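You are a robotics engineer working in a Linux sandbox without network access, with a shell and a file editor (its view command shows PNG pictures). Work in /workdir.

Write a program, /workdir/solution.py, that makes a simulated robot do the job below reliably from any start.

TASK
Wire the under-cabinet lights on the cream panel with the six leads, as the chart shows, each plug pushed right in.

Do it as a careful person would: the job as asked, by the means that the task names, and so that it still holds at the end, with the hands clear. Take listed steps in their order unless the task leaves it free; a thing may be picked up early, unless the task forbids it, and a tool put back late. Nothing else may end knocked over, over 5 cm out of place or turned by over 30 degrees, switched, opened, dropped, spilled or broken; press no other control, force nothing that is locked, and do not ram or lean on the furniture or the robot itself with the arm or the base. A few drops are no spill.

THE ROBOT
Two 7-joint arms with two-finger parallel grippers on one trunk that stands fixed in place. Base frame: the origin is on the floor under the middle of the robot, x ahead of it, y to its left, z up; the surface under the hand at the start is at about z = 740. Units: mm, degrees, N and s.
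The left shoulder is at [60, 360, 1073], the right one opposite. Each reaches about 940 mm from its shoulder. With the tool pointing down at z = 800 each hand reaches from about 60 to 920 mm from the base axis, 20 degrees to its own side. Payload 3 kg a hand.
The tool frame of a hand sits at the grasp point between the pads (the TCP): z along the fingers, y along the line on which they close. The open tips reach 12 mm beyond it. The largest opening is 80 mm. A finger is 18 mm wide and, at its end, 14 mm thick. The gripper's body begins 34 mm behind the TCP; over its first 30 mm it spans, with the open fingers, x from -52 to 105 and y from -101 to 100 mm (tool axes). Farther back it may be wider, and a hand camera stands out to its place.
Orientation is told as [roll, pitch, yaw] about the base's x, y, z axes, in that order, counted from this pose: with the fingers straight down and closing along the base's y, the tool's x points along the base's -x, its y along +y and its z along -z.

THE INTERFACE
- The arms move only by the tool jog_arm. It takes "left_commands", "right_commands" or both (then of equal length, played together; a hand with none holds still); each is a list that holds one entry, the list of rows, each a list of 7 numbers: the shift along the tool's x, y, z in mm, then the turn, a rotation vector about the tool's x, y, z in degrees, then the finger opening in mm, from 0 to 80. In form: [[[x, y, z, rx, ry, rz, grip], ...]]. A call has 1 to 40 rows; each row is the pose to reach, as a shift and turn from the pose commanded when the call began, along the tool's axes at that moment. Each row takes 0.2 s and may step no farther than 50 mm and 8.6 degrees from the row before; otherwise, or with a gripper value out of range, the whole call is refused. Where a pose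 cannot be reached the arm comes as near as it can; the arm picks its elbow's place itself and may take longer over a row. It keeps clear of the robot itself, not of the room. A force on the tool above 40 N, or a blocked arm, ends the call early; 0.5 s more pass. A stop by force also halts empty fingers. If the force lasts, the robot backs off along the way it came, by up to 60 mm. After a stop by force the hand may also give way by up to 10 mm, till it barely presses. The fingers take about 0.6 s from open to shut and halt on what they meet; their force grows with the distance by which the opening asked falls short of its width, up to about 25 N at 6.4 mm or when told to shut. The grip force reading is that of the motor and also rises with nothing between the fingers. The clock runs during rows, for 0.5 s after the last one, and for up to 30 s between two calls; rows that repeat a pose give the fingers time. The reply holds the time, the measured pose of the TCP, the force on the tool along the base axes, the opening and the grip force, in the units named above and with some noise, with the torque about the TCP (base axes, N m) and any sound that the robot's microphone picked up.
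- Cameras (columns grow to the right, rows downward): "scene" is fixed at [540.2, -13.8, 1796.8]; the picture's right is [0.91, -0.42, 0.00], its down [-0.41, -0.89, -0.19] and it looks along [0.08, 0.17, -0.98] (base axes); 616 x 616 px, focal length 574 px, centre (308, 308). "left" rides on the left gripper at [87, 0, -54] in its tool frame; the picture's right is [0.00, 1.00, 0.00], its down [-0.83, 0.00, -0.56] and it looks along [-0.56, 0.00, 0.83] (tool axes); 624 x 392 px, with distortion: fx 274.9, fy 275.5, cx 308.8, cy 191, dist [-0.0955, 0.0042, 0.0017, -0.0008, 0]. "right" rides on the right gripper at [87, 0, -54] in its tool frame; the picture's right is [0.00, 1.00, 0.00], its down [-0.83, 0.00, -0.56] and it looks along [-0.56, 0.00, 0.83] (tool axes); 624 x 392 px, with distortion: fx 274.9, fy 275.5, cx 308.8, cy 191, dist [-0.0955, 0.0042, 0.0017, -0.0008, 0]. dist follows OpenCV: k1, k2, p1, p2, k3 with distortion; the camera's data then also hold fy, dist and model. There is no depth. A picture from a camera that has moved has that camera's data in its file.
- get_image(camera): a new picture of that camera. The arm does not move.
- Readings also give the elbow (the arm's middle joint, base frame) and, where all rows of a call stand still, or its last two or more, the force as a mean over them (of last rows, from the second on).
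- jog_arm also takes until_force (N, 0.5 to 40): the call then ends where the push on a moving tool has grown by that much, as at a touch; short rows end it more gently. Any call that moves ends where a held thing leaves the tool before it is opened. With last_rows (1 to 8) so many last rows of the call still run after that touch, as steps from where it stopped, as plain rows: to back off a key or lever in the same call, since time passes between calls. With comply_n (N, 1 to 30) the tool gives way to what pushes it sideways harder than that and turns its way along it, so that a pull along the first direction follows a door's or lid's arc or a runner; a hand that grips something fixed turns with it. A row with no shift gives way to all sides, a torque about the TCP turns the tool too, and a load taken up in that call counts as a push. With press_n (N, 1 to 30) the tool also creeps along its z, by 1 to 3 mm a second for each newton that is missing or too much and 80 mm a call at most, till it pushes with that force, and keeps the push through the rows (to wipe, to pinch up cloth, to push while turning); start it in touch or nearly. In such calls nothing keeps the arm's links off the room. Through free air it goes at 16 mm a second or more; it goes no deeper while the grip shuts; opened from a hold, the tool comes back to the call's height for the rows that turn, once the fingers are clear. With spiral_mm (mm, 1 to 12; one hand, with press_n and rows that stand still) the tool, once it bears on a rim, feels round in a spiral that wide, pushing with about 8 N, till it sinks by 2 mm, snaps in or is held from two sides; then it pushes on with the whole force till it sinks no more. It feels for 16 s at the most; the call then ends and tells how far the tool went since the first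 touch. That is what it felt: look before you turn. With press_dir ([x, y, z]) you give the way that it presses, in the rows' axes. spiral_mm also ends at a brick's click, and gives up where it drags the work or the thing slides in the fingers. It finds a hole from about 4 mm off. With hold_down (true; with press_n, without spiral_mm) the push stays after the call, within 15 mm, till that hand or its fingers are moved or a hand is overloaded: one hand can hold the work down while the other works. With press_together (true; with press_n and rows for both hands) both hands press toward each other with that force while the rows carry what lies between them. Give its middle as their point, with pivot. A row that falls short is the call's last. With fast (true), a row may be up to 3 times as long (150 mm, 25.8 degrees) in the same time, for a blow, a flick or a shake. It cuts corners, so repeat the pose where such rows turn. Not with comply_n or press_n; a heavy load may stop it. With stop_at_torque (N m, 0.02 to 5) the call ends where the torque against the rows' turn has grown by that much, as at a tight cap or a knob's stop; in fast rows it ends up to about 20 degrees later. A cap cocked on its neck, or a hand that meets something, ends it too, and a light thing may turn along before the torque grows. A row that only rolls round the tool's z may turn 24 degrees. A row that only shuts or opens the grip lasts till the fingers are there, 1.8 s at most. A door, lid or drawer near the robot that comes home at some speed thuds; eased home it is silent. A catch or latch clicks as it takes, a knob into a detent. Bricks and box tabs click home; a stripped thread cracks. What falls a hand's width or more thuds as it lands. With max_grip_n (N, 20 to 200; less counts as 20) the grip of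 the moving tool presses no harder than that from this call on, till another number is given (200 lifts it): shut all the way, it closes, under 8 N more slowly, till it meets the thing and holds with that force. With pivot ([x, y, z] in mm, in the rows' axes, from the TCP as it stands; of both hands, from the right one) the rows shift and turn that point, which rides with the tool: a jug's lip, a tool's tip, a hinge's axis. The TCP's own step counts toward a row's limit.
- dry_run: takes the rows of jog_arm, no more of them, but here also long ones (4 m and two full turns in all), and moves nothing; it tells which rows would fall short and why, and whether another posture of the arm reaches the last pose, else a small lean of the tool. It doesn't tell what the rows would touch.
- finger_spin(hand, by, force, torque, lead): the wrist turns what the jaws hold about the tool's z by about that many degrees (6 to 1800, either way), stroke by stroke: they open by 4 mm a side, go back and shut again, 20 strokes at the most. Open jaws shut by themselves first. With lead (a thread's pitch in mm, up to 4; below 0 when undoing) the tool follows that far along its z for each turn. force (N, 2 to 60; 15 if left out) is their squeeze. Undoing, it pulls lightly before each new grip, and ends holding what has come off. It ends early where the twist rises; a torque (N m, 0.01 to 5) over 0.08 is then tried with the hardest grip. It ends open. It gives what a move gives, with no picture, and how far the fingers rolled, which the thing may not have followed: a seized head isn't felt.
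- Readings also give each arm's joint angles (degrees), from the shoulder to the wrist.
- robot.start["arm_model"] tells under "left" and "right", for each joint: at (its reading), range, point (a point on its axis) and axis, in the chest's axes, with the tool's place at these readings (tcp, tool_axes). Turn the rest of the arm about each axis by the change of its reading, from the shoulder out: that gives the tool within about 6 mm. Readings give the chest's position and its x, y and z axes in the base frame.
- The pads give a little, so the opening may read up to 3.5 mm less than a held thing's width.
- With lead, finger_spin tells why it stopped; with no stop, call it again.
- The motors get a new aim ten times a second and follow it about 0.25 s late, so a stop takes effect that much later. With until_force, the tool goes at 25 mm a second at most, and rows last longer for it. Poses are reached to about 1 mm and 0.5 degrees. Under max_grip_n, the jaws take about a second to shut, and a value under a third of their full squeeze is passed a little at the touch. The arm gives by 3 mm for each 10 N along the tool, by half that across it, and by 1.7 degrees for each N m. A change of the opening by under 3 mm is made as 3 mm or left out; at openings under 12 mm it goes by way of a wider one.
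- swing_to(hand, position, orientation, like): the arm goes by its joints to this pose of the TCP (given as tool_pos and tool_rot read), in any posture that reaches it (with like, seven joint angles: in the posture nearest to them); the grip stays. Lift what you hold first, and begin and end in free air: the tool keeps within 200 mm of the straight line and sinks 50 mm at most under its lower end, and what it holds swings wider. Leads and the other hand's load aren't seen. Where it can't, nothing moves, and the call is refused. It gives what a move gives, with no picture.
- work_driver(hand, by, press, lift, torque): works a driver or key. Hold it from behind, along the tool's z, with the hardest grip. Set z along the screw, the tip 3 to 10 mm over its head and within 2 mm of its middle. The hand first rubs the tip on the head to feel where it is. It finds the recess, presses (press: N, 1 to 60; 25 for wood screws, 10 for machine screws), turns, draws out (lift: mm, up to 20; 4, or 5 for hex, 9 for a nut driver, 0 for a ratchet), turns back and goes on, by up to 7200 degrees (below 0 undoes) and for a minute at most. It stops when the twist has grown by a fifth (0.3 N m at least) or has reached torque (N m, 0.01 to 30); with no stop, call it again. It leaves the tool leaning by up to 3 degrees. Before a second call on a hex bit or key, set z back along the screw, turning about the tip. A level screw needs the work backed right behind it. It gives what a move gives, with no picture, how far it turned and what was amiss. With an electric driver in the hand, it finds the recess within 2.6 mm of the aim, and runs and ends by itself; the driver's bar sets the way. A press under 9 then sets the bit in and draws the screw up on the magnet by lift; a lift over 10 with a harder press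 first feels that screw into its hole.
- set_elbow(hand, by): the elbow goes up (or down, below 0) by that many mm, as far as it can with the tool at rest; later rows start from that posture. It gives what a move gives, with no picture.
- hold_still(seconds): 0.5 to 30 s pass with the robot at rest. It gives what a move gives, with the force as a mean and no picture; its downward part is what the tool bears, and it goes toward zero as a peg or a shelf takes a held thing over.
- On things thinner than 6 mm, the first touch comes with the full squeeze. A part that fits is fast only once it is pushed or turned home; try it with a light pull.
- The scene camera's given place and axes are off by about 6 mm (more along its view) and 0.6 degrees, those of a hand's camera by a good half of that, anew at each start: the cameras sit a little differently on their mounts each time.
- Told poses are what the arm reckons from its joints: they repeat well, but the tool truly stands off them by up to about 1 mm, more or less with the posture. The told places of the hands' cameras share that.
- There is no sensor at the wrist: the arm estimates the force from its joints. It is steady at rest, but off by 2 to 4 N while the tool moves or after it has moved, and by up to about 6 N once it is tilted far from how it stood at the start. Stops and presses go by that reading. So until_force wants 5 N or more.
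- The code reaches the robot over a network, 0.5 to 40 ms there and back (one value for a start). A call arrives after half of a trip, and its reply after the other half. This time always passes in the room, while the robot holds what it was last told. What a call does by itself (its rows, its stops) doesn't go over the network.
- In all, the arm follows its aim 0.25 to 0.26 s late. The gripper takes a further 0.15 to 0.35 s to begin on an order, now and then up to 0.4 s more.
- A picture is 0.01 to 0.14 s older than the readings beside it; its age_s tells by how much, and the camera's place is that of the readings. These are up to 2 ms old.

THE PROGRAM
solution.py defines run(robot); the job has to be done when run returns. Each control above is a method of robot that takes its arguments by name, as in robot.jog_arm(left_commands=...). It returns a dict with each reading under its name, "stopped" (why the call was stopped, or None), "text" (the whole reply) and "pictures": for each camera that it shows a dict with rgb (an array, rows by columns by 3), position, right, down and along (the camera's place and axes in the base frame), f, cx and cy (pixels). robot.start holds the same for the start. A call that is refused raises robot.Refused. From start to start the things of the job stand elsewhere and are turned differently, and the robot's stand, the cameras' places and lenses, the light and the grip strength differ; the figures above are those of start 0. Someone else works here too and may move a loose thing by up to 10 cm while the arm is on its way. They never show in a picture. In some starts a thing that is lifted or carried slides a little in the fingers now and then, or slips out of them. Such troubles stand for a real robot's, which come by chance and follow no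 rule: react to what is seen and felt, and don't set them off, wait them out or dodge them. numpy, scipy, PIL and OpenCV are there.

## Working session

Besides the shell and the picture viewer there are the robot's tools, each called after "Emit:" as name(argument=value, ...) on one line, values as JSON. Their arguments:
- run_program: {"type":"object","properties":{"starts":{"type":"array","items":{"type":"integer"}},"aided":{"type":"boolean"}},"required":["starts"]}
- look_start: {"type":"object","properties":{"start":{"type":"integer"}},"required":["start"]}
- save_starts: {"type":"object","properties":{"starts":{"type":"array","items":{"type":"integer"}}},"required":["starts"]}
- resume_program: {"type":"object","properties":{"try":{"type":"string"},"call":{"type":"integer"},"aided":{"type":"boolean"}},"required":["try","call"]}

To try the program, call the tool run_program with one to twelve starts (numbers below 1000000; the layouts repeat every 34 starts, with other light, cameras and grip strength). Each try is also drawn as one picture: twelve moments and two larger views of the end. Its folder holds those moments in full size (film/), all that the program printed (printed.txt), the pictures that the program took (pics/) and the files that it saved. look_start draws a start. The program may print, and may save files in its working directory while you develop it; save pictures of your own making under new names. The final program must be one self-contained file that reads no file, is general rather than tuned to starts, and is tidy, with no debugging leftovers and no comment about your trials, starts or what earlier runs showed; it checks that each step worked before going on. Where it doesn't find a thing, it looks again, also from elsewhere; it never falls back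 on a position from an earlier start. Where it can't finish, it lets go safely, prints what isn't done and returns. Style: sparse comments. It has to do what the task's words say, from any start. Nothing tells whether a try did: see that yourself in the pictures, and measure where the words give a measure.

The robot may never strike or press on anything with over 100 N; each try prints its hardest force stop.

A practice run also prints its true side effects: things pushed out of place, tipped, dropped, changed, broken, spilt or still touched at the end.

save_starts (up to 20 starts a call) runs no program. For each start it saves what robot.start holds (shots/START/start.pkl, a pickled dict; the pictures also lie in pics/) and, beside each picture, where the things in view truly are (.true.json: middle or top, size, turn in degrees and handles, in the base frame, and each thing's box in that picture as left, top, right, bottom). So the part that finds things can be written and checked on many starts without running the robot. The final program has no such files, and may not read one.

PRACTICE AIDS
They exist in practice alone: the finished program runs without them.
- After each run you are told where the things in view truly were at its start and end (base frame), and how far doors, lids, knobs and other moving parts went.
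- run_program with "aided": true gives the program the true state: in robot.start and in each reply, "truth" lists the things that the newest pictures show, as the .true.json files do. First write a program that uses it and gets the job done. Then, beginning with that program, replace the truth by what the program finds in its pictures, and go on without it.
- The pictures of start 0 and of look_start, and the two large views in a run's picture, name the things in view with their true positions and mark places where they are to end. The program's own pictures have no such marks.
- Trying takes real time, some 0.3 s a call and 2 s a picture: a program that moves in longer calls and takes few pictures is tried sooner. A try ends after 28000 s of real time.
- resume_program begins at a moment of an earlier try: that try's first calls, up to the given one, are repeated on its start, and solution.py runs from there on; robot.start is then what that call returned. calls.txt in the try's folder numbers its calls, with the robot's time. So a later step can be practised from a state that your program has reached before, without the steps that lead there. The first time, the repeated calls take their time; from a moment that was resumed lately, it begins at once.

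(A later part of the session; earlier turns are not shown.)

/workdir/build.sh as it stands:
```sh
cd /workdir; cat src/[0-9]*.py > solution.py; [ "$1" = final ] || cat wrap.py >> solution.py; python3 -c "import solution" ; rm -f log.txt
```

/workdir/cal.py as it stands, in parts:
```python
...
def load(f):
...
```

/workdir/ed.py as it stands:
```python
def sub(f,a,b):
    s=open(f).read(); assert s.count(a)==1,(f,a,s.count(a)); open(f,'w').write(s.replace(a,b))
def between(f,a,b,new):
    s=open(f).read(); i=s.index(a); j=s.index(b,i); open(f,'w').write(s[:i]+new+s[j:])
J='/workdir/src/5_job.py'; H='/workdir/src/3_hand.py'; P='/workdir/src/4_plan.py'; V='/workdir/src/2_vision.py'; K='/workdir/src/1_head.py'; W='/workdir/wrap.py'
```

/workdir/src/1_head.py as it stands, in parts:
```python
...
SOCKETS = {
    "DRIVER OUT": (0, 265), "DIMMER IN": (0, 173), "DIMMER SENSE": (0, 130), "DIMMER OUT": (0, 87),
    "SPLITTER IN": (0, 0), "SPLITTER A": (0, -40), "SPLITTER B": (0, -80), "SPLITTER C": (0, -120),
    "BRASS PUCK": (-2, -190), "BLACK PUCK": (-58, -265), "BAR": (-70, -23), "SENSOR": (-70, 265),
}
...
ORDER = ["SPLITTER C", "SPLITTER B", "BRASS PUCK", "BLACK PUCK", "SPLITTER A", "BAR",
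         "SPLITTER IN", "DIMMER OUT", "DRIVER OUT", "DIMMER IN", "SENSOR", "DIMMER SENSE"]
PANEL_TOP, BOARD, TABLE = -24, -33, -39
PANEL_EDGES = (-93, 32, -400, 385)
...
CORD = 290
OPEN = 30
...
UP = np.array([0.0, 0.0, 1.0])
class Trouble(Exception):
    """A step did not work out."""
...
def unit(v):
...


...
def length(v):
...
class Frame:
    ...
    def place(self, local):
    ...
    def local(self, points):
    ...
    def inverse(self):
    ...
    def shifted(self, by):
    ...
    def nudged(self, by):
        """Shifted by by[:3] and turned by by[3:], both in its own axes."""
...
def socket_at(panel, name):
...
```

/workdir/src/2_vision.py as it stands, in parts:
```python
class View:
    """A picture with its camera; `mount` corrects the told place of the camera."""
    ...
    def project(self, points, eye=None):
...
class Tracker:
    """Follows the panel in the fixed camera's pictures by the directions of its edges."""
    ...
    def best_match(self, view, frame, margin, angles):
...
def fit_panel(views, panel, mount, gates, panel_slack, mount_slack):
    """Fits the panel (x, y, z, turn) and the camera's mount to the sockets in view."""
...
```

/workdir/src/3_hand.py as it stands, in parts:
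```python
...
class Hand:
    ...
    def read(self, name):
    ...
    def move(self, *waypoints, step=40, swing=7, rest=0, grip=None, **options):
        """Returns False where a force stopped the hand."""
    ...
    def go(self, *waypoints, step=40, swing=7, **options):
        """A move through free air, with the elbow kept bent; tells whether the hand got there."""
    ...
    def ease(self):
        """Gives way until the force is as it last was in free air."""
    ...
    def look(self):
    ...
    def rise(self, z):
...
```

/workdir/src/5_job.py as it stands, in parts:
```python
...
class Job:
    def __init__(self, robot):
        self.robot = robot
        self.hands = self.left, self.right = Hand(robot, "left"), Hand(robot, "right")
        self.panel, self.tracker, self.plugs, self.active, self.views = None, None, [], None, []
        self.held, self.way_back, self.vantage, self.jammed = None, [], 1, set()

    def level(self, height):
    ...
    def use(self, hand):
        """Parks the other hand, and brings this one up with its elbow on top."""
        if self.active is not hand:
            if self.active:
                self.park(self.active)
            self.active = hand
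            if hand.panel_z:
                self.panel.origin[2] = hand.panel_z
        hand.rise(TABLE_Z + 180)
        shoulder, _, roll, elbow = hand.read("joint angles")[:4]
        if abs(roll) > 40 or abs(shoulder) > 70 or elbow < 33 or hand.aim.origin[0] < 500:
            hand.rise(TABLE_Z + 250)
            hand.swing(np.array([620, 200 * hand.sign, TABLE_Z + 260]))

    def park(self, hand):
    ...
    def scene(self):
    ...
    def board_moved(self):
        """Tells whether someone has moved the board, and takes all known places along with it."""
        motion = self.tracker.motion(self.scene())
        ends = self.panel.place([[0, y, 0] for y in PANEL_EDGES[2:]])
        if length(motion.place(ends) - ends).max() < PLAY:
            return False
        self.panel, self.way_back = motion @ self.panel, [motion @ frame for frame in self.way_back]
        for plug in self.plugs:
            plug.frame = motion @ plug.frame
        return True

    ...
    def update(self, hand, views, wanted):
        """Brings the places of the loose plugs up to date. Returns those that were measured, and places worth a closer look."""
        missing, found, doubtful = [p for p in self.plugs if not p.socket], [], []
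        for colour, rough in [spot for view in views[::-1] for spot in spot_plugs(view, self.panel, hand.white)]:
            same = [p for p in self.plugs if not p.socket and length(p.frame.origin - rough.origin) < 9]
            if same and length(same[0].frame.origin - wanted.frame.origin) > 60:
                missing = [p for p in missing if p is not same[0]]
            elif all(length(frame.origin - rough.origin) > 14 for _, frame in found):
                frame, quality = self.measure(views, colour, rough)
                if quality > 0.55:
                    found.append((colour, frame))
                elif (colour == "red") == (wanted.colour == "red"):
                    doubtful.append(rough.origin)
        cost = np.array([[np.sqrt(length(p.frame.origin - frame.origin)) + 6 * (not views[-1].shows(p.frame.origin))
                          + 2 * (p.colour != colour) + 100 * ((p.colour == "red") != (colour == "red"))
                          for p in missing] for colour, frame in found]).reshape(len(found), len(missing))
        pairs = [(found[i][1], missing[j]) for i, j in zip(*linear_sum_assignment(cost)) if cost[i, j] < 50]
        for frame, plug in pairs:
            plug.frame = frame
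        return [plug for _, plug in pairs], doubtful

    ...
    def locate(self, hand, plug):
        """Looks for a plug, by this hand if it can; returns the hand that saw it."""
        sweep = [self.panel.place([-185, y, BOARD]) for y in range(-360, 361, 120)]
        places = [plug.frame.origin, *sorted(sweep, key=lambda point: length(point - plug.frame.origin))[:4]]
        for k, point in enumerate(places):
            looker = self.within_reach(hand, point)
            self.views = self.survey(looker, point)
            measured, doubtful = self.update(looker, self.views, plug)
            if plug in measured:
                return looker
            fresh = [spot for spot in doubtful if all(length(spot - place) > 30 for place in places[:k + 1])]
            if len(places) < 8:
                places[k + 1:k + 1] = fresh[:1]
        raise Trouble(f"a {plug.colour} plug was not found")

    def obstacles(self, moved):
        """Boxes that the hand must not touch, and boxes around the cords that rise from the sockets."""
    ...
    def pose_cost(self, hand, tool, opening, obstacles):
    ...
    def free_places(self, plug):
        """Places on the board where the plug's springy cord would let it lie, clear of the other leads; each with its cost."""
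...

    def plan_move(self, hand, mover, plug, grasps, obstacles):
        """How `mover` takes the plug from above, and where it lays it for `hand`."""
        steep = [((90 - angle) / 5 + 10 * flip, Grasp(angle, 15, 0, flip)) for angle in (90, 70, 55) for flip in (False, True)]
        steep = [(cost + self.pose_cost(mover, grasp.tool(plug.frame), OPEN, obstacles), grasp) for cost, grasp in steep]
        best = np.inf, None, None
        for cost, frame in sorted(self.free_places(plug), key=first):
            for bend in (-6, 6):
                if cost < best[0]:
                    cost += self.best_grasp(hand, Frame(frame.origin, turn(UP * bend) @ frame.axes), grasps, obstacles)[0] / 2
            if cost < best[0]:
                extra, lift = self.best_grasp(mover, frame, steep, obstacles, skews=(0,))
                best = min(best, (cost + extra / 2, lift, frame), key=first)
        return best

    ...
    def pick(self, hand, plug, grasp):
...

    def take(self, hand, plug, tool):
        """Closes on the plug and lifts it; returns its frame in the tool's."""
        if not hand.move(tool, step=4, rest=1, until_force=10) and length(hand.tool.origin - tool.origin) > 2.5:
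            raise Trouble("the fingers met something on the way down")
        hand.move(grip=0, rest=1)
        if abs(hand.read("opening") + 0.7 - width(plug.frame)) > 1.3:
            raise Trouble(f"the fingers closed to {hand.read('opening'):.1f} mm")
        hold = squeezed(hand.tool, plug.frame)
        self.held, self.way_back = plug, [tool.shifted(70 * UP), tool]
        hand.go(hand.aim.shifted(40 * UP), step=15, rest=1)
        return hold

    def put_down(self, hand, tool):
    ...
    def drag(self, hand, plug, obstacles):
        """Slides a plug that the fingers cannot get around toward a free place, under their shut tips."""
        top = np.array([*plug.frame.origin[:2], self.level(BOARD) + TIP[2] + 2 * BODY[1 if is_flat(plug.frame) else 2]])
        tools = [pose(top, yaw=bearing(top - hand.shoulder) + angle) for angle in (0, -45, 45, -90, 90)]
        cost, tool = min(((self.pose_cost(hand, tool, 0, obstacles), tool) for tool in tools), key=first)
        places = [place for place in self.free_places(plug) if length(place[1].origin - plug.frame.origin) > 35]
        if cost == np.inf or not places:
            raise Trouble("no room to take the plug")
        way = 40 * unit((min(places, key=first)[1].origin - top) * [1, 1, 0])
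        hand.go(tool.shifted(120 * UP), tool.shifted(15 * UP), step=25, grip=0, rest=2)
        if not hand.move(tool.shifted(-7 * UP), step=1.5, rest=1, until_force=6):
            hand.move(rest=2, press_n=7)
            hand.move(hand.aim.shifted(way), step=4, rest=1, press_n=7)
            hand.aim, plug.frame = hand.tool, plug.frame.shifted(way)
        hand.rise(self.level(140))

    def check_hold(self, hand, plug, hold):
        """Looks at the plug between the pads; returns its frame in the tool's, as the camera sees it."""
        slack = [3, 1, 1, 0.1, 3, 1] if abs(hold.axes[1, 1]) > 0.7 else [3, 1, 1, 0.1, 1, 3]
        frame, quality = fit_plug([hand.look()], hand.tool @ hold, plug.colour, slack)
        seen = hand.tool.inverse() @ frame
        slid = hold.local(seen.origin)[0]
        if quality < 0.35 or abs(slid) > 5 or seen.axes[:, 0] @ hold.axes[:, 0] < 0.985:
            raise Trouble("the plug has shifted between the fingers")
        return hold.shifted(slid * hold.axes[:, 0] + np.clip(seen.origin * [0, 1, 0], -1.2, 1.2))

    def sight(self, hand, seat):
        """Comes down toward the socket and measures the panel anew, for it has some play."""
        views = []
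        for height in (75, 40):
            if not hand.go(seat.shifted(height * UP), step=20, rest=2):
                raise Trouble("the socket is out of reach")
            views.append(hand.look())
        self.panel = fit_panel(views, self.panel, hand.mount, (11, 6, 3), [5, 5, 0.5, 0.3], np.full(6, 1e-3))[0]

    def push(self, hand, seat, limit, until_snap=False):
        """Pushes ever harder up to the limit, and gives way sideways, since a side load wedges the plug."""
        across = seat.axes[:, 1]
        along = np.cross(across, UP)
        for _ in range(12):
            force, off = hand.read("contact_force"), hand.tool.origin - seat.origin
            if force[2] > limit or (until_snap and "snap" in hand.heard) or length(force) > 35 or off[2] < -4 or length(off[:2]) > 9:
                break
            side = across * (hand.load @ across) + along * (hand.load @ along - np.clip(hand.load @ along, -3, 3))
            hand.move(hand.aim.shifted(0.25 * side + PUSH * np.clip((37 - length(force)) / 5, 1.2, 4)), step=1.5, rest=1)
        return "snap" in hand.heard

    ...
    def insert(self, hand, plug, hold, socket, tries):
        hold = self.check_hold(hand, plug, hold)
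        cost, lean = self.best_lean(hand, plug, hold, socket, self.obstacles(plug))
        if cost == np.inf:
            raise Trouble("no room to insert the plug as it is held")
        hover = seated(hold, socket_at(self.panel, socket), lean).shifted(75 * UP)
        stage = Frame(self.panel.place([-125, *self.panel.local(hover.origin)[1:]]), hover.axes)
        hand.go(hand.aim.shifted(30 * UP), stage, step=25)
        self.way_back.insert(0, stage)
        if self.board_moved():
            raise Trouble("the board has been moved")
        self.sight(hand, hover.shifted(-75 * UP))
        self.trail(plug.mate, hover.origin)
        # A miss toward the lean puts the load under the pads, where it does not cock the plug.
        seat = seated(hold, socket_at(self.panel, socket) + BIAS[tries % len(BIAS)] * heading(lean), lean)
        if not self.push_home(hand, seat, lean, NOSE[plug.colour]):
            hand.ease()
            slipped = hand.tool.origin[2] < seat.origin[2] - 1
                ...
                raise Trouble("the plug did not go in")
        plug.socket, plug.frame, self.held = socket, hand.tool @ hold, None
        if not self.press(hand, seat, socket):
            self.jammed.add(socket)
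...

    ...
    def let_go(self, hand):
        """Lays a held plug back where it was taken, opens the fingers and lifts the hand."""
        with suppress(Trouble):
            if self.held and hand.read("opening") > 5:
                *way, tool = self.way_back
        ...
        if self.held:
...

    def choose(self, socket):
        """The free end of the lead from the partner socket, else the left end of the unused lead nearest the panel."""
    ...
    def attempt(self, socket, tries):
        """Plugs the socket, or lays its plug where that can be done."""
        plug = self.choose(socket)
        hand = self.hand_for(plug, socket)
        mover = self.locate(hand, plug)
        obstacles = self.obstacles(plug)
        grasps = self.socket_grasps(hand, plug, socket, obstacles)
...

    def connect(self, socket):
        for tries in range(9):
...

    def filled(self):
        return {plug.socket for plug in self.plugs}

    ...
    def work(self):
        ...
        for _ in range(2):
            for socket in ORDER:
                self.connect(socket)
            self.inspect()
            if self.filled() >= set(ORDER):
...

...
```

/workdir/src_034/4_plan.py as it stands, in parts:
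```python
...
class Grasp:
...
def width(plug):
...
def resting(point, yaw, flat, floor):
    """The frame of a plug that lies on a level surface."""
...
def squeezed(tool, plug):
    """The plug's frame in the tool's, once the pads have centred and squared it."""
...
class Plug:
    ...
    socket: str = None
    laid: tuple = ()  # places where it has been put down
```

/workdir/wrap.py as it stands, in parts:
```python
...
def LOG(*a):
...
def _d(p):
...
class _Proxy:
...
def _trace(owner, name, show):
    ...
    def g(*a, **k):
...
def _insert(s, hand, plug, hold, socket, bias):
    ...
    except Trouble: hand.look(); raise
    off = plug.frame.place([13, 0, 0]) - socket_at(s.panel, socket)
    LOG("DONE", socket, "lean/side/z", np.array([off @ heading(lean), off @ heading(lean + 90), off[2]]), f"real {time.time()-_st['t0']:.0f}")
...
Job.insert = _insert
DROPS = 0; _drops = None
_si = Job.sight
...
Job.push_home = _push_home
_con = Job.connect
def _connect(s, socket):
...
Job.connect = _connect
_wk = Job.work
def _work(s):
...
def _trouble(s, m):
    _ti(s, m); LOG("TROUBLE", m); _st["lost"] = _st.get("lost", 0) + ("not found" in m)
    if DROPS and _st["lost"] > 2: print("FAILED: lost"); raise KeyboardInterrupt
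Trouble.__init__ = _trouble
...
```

View /workdir/v/a.png

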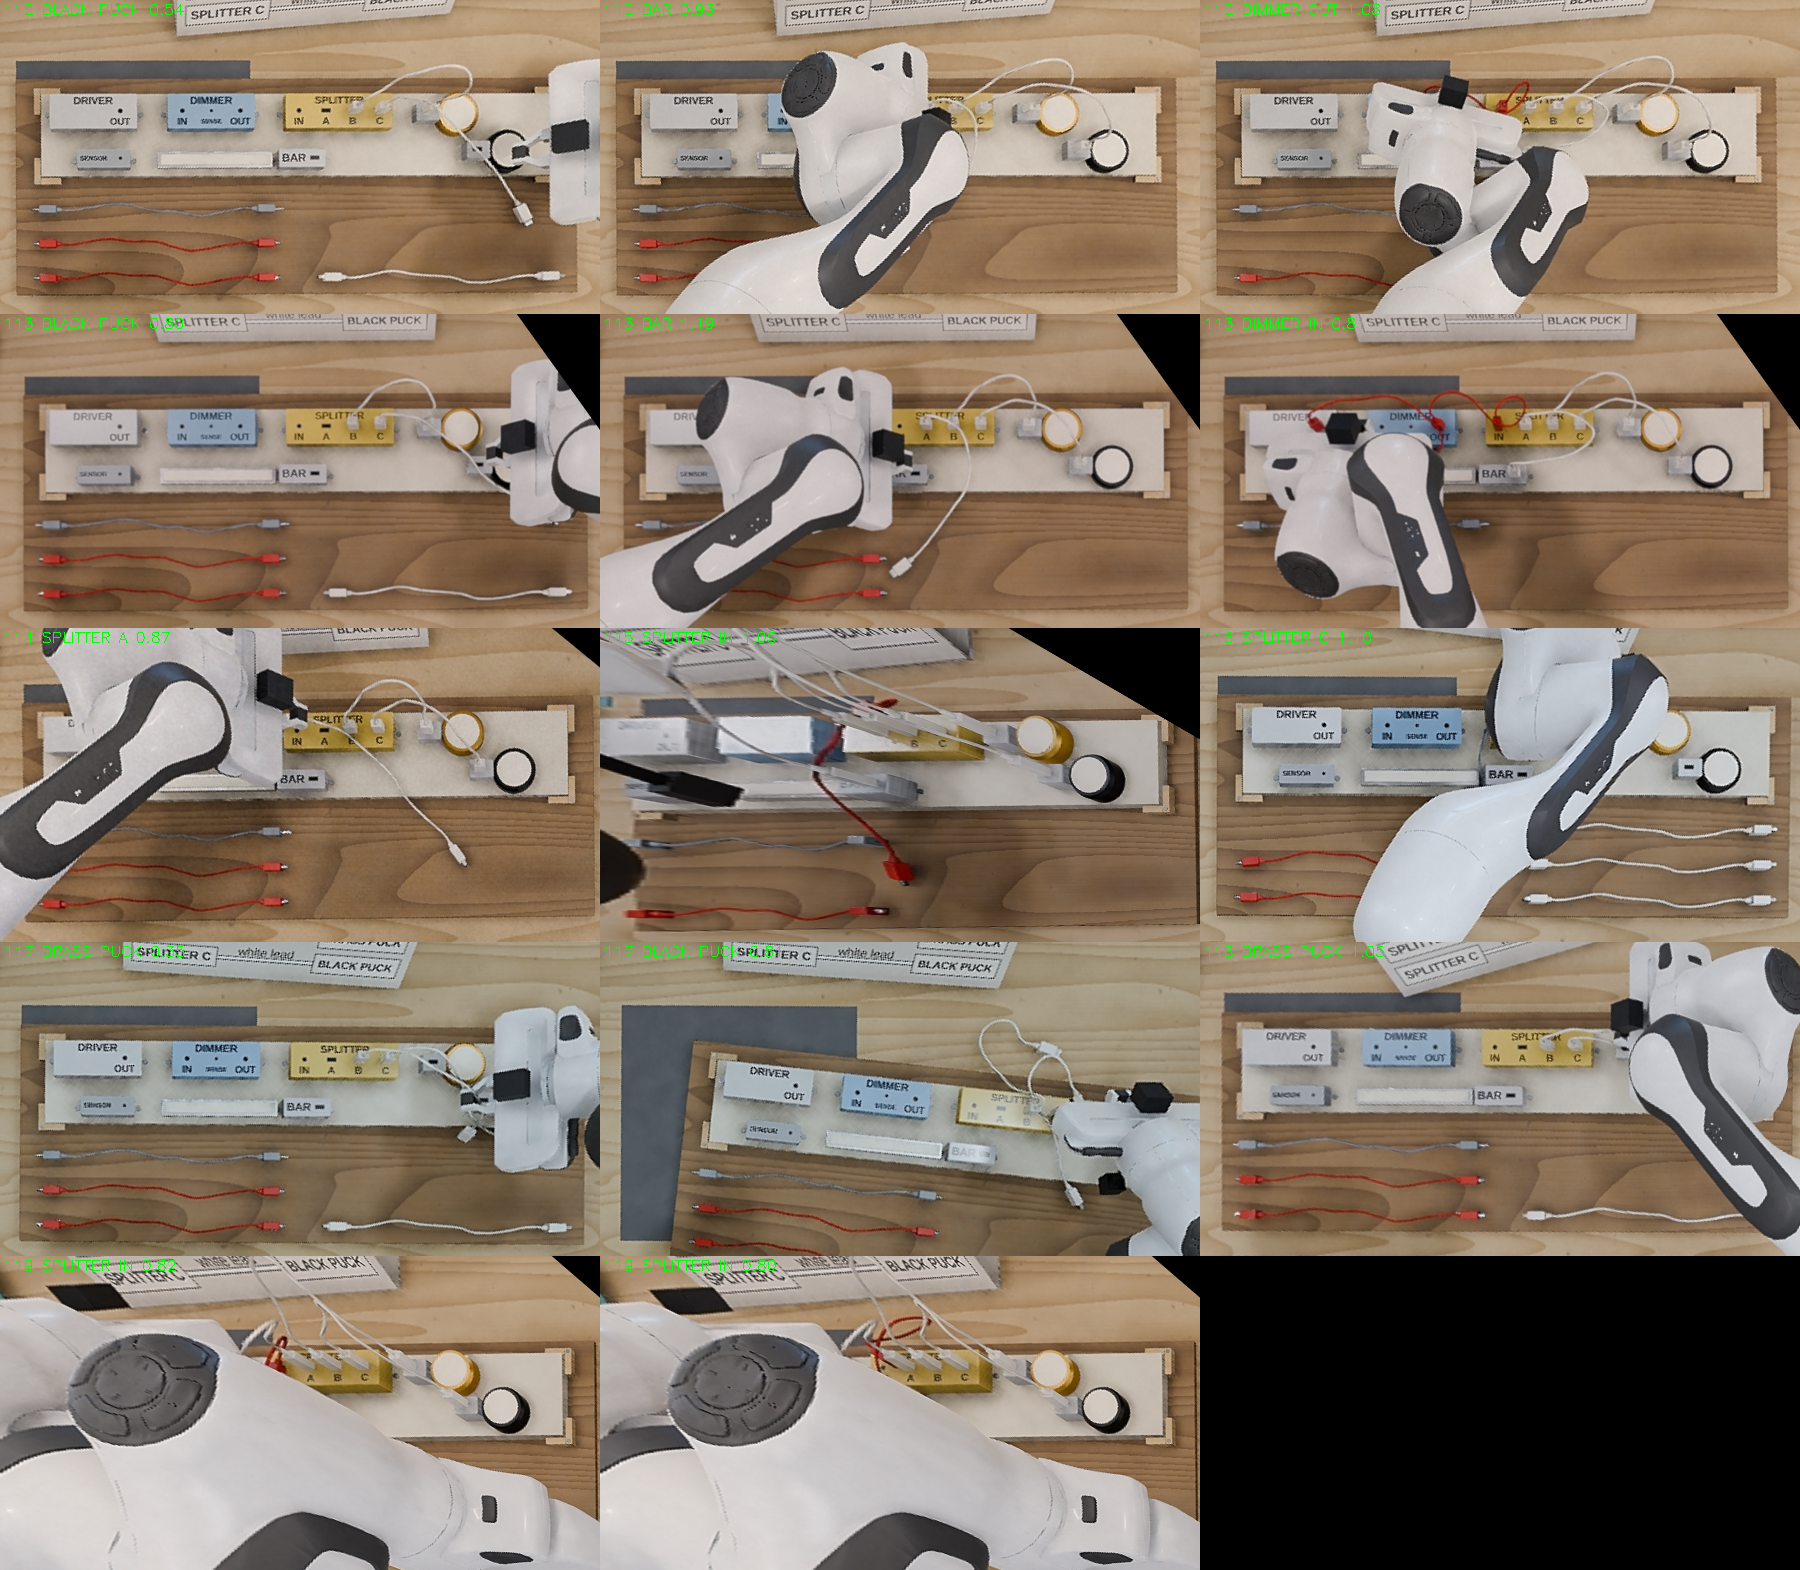

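```bash
cd /workdir && python3 - <<'E'
from ed import *
sub(P,'''    laid: tuple = ()  # places where it has been put down
''','''    laid: tuple = ()  # places where it has been put down
    fitted: tuple = ()  # the hand that put it in, its frame in the tool's, and the tool's in the panel's
    astray: bool = False
''')
sub(J,'''        raise Trouble(f"a {plug.colour} plug was not found")''','''        plug.astray = True
        raise Trouble(f"a {plug.colour} plug was not found")''')
sub(J,'''        for frame, plug in pairs:
            plug.frame = frame
''','''        for frame, plug in pairs:
            plug.frame, plug.astray = frame, False
''')
sub(J,'''        for plug in self.plugs:
            if plug.socket:
                x, y = SOCKETS[plug.socket]''','''        for plug in self.plugs:
            if plug.socket and plug is not moved:
                x, y = SOCKETS[plug.socket]''')
between(J,"    def plan_move(self","        best = np.inf, None, None",'''    def steep_grasps(self, hand, plug, obstacles):
        grasps = [Grasp(angle, 15, 0, flip) for angle in (90, 70, 55) for flip in (False, True)]
        return [((90 - g.angle) / 5 + 10 * g.flip + self.pose_cost(hand, g.tool(plug.frame), OPEN, obstacles), g) for g in grasps]

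    def plan_move(self, hand, mover, plug, grasps, obstacles):
        """How `mover` takes the plug from above, and where it lays it for `hand`."""
        steep = self.steep_grasps(mover, plug, obstacles)
''')
sub(J,'''        if cost == np.inf or not places:
            raise Trouble("no room to take the plug")''','''        if cost == np.inf or not places or self.panel.local(top)[0] > PANEL_EDGES[0]:
            plug.astray = True
            raise Trouble("no room to take the plug")''')
sub(J,'''    def check_hold(self''','''    def unplug(self, plug):
        """Pulls a plug out with the grasp that put it in; returns the hand and the plug's frame in the tool's."""
        hand, hold, seat = plug.fitted
        self.use(hand)
        seat = self.panel @ seat
        behind = seat.nudged([0, 0, -35, 0, 0, 0])
        if self.pose_cost(hand, seat, 22, self.obstacles(plug)) == np.inf:
            raise Trouble(f"no room to take the plug out of {plug.socket}")
        hand.go(behind.shifted(130 * UP), behind, step=25, grip=width(plug.frame) + 10, rest=1)
        self.close_on(hand, plug, seat)
        hand.ease()
        if not hand.move(hand.aim.shifted(24 * UP), step=1.5, rest=2, until_force=30) or hand.load[2] < -6:
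            hand.move(seat, step=1.5, until_force=30)
            raise Trouble(f"the plug does not come out of {plug.socket}")
        self.jammed.discard(plug.socket)
        self.held, plug.socket = plug, None
        return hand, hold

    def lift_mate(self, plug):
        """Takes hold of the other end of a plug's lead, wherever that is."""
        mate = plug.mate
        if mate.socket:
            return self.unplug(mate)
        hand = self.locate(self.left, mate)
        cost, grasp = min(self.steep_grasps(hand, mate, self.obstacles(mate)), key=first)
        if cost == np.inf:
            raise Trouble("no room to take either end of the lead")
        return hand, self.pick(hand, mate, grasp)

    def tow(self, plug):
        """Draws a stray plug back onto the board by its lead, and lays the lead along the panel."""
        hand, hold = self.lift_mate(plug)
        mate, y = plug.mate, np.clip(self.panel.local(plug.frame.origin)[1], -330, 330)
        plug.frame, plug.astray = resting(self.panel.place([-175, y, 0]), 0, False, self.level(BOARD)), False
        mate.frame = resting(hand.tool.origin, 0, abs(hold.axes[1, 2]) > 0.7, self.level(BOARD))
        obstacles, self.way_back = self.obstacles(mate), []
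        places = [(cost + self.pose_cost(hand, frame @ hold.inverse(), OPEN, obstacles), frame) for cost, frame in self.free_places(mate)]
        cost, frame = min(places, key=first)
        if cost == np.inf:
            raise Trouble("no room to lay the lead")
        tool, out = frame @ hold.inverse(), -self.panel.axes[:, 0]
        arc = [plug.frame.origin + CORD * way + 110 * UP for way in (out, unit(out + frame.axes[:, 0]))]
        hand.rise(self.level(110))
        if not hand.move(*(Frame(point, tool.axes) for point in arc), step=5, swing=4, until_force=15):
            raise Trouble("the lead has caught on something")
        self.put_down(hand, tool)
        mate.frame = frame
        hand.rise(self.level(140))

    def check_hold(self''')
between(J,"    def take(self","        hold = squeezed(hand.tool",'''    def close_on(self, hand, plug, tool):
        if not hand.move(tool, step=4, rest=1, until_force=10) and length(hand.tool.origin - tool.origin) > 2.5:
            raise Trouble("the fingers met something on the way down")
        hand.move(grip=0, rest=1)
        if abs(hand.read("opening") + 0.7 - width(plug.frame)) > 1.3:
            raise Trouble(f"the fingers closed to {hand.read('opening'):.1f} mm")

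    def take(self, hand, plug, tool):
        """Closes on the plug and lifts it; returns its frame in the tool's."""
        self.close_on(hand, plug, tool)
''')
sub(J,'''        plug.socket, plug.frame, self.held = socket, hand.tool @ hold, None
''','''        plug.socket, plug.fitted, self.held = socket, (hand, hold, self.panel.inverse() @ seat), None
        plug.frame = Frame(hand.tool.place(hold.origin), plug.frame.axes)
''')
sub(J,'''            if self.held and hand.read("opening") > 5:''','''            if self.held and self.way_back and hand.read("opening") > 5:''')
sub(J,'''        plug = self.choose(socket)
''','''        plug = self.choose(socket)
        if plug.astray:
            return self.tow(plug)
''')
between(J,"    def connect(self","    def filled",'''    def connect(self):
        """Works on the first open socket; after a mishap it steps back for a clear look at the board."""
        tries = dict.fromkeys(ORDER, 0)
        while socket := next((s for s in ORDER if s not in self.filled() and tries[s] < 12), None):
            try:
                self.attempt(socket, tries[socket])
            except (Trouble, self.robot.Refused) as trouble:
                print(f"{socket}: {trouble}")
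                self.step_back()
                self.board_moved()
                self.vantage *= -1
            tries[socket] += 1

    def step_back(self):
        if self.active:
            self.let_go(self.active)
            with suppress(Trouble):
                self.park(self.active)

''')
sub(J,'''            for socket in ORDER:
                self.connect(socket)
''','''            self.connect()
''')
sub(J,'''        if self.active:
            self.let_go(self.active)
            with suppress(Trouble):
                self.park(self.active)
        for socket in ORDER:''','''        self.step_back()
        for socket in ORDER:''')
between(J,"    def sight(self","    def push(self",'''    def sight(self, hand, seat):
        """Comes down toward the socket and measures the panel anew, for it has some play; tells whether a socket showed."""
        views = []
        for height in (75, 40):
            if not hand.go(seat.shifted(height * UP), step=20, rest=2):
                raise Trouble("the socket is out of reach")
            views.append(hand.look())
        self.panel, _, seen = fit_panel(views, self.panel, hand.mount, (11, 6, 3), [5, 5, 0.5, 0.3], np.full(6, 1e-3))
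        return bool(seen)

''')
sub(J,'''        self.sight(hand, hover.shifted(-75 * UP))
''','''        if not self.sight(hand, hover.shifted(-75 * UP)) and socket not in self.unseen:
            self.unseen.add(socket)
            raise Trouble("the socket is not where it was")
''')
sub(J,"self.held, self.way_back, self.vantage, self.jammed = None, [], 1, set()","self.held, self.way_back, self.vantage = None, [], 1\n        self.jammed, self.unseen = set(), set()")
between(W,"_con = Job.connect","_wk = Job.work",'''_att = Job.attempt
def _attempt(s, socket, tries):
    if socket != _st.get("sock"): LOG("==== CONNECT", socket); _st["lost"] = 0; _st["sock"] = socket
    if tries > 9: print("FAILED", socket); raise KeyboardInterrupt
    _att(s, socket, tries)
Job.attempt = _attempt
_tow = Job.tow
def _towing(s, plug):
    LOG("TOW", _d(plug.frame), plug.mate.socket); _tow(s, plug); LOG("TOWED", _d(plug.mate.frame)); s.robot.get_image(camera="scene")
Job.tow = _towing
_trace(Job, "unplug", lambda a, o: "ok")
''')
sub(W,'''    off = plug.frame.place([13, 0, 0]) - socket_at(s.panel, socket)''','''    off = plug.frame.origin - 13 * UP - socket_at(s.panel, socket)''')
sub(W,"DROPS = 0","DROPS = 3")
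E
grep -n "plug.frame\b" src/5_job.py | grep -n "mate.frame" | head -0; sh build.sh && python3 -c "import solution"
cat > trk2.py <<'E'
import sys
exec(open('cal.py').read().split('def one')[0])
for run in sorted(glob.glob('runs/03[45]*')):
    fs=sorted(glob.glob(run+'/pics/*scene.png'),key=lambda f:int(f.split('/')[-1].split('_')[0]))
    v=View(load(fs[0])); e=[e for e in pickle.load(open(run+'/ev.pkl','rb')) if e[0]=='panel'][1]; P=Frame(*e[2]); T=Tracker(v,P); w=View(load(fs[1]))
    uv=w.project(P.place([[x,y,-12] for x,y in ((-125,-430),(60,-430),(60,420),(-125,420))]))
    cv2.fillConvexPoly(w.rgb,uv.round().astype(np.int32),(200,200,200)); E=(T.pattern**2).sum()
    print(run[5:],round(T.best_match(w,P,160,np.arange(-30,31,1.5))[0]/E,2),end='; ')
E
python3 trk2.py
```

```text
034_start112 0.13; 034_start113 0.12; 034_start114 0.11; 034_start115 0.13; 034_start116 0.12; 034_start117 0.1; 034_start118 0.11; 034_start119 0.11; 035_start116 0.1; 035_start117 0.11; 
```

```bash
cd /workdir && grep -h "TROUBLE" runs/03[135]*/log.txt | cut -d']' -f2 | sed 's/[0-9.]* mm//' | sort | uniq -c; python3 - <<'E'
from ed import *
sub(P,"    astray: bool = False\n","    missed: int = 0  # searches in a row that did not find it\n")
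sub(J,'''        plug.astray = True
        raise Trouble(f"a {plug''','''        plug.missed += 1
        raise Trouble(f"a {plug''')
sub(J,"plug.frame, plug.astray = frame, False","plug.frame, plug.missed = frame, 0")
sub(J,'''            plug.astray = True
            raise Trouble("no room to take the plug")''','''            return self.tow(plug)''')
sub(J,'''        plug.frame, plug.astray = resting(self.panel.place([-175, y, 0]), 0, False, self.level(BOARD)), False
''','''        plug.frame = resting(self.panel.place([-175, y, 0]), 0, False, self.level(BOARD))
''')
sub(J,'''        if plug.astray:
            return self.tow(plug)
''','''        if plug.missed > 1:
            plug.missed = 0
            return self.tow(plug)
''')
sub(W,'_st["lost"] > 2','_st["lost"] > 4')
E
sh build.sh && python3 -c "import solution"
```

```text
      1  TROUBLE a white plug was not found
      5  TROUBLE the fingers met something on the way down
      5  TROUBLE the plug did not go in
      1  TROUBLE the plug is no longer where it was
```

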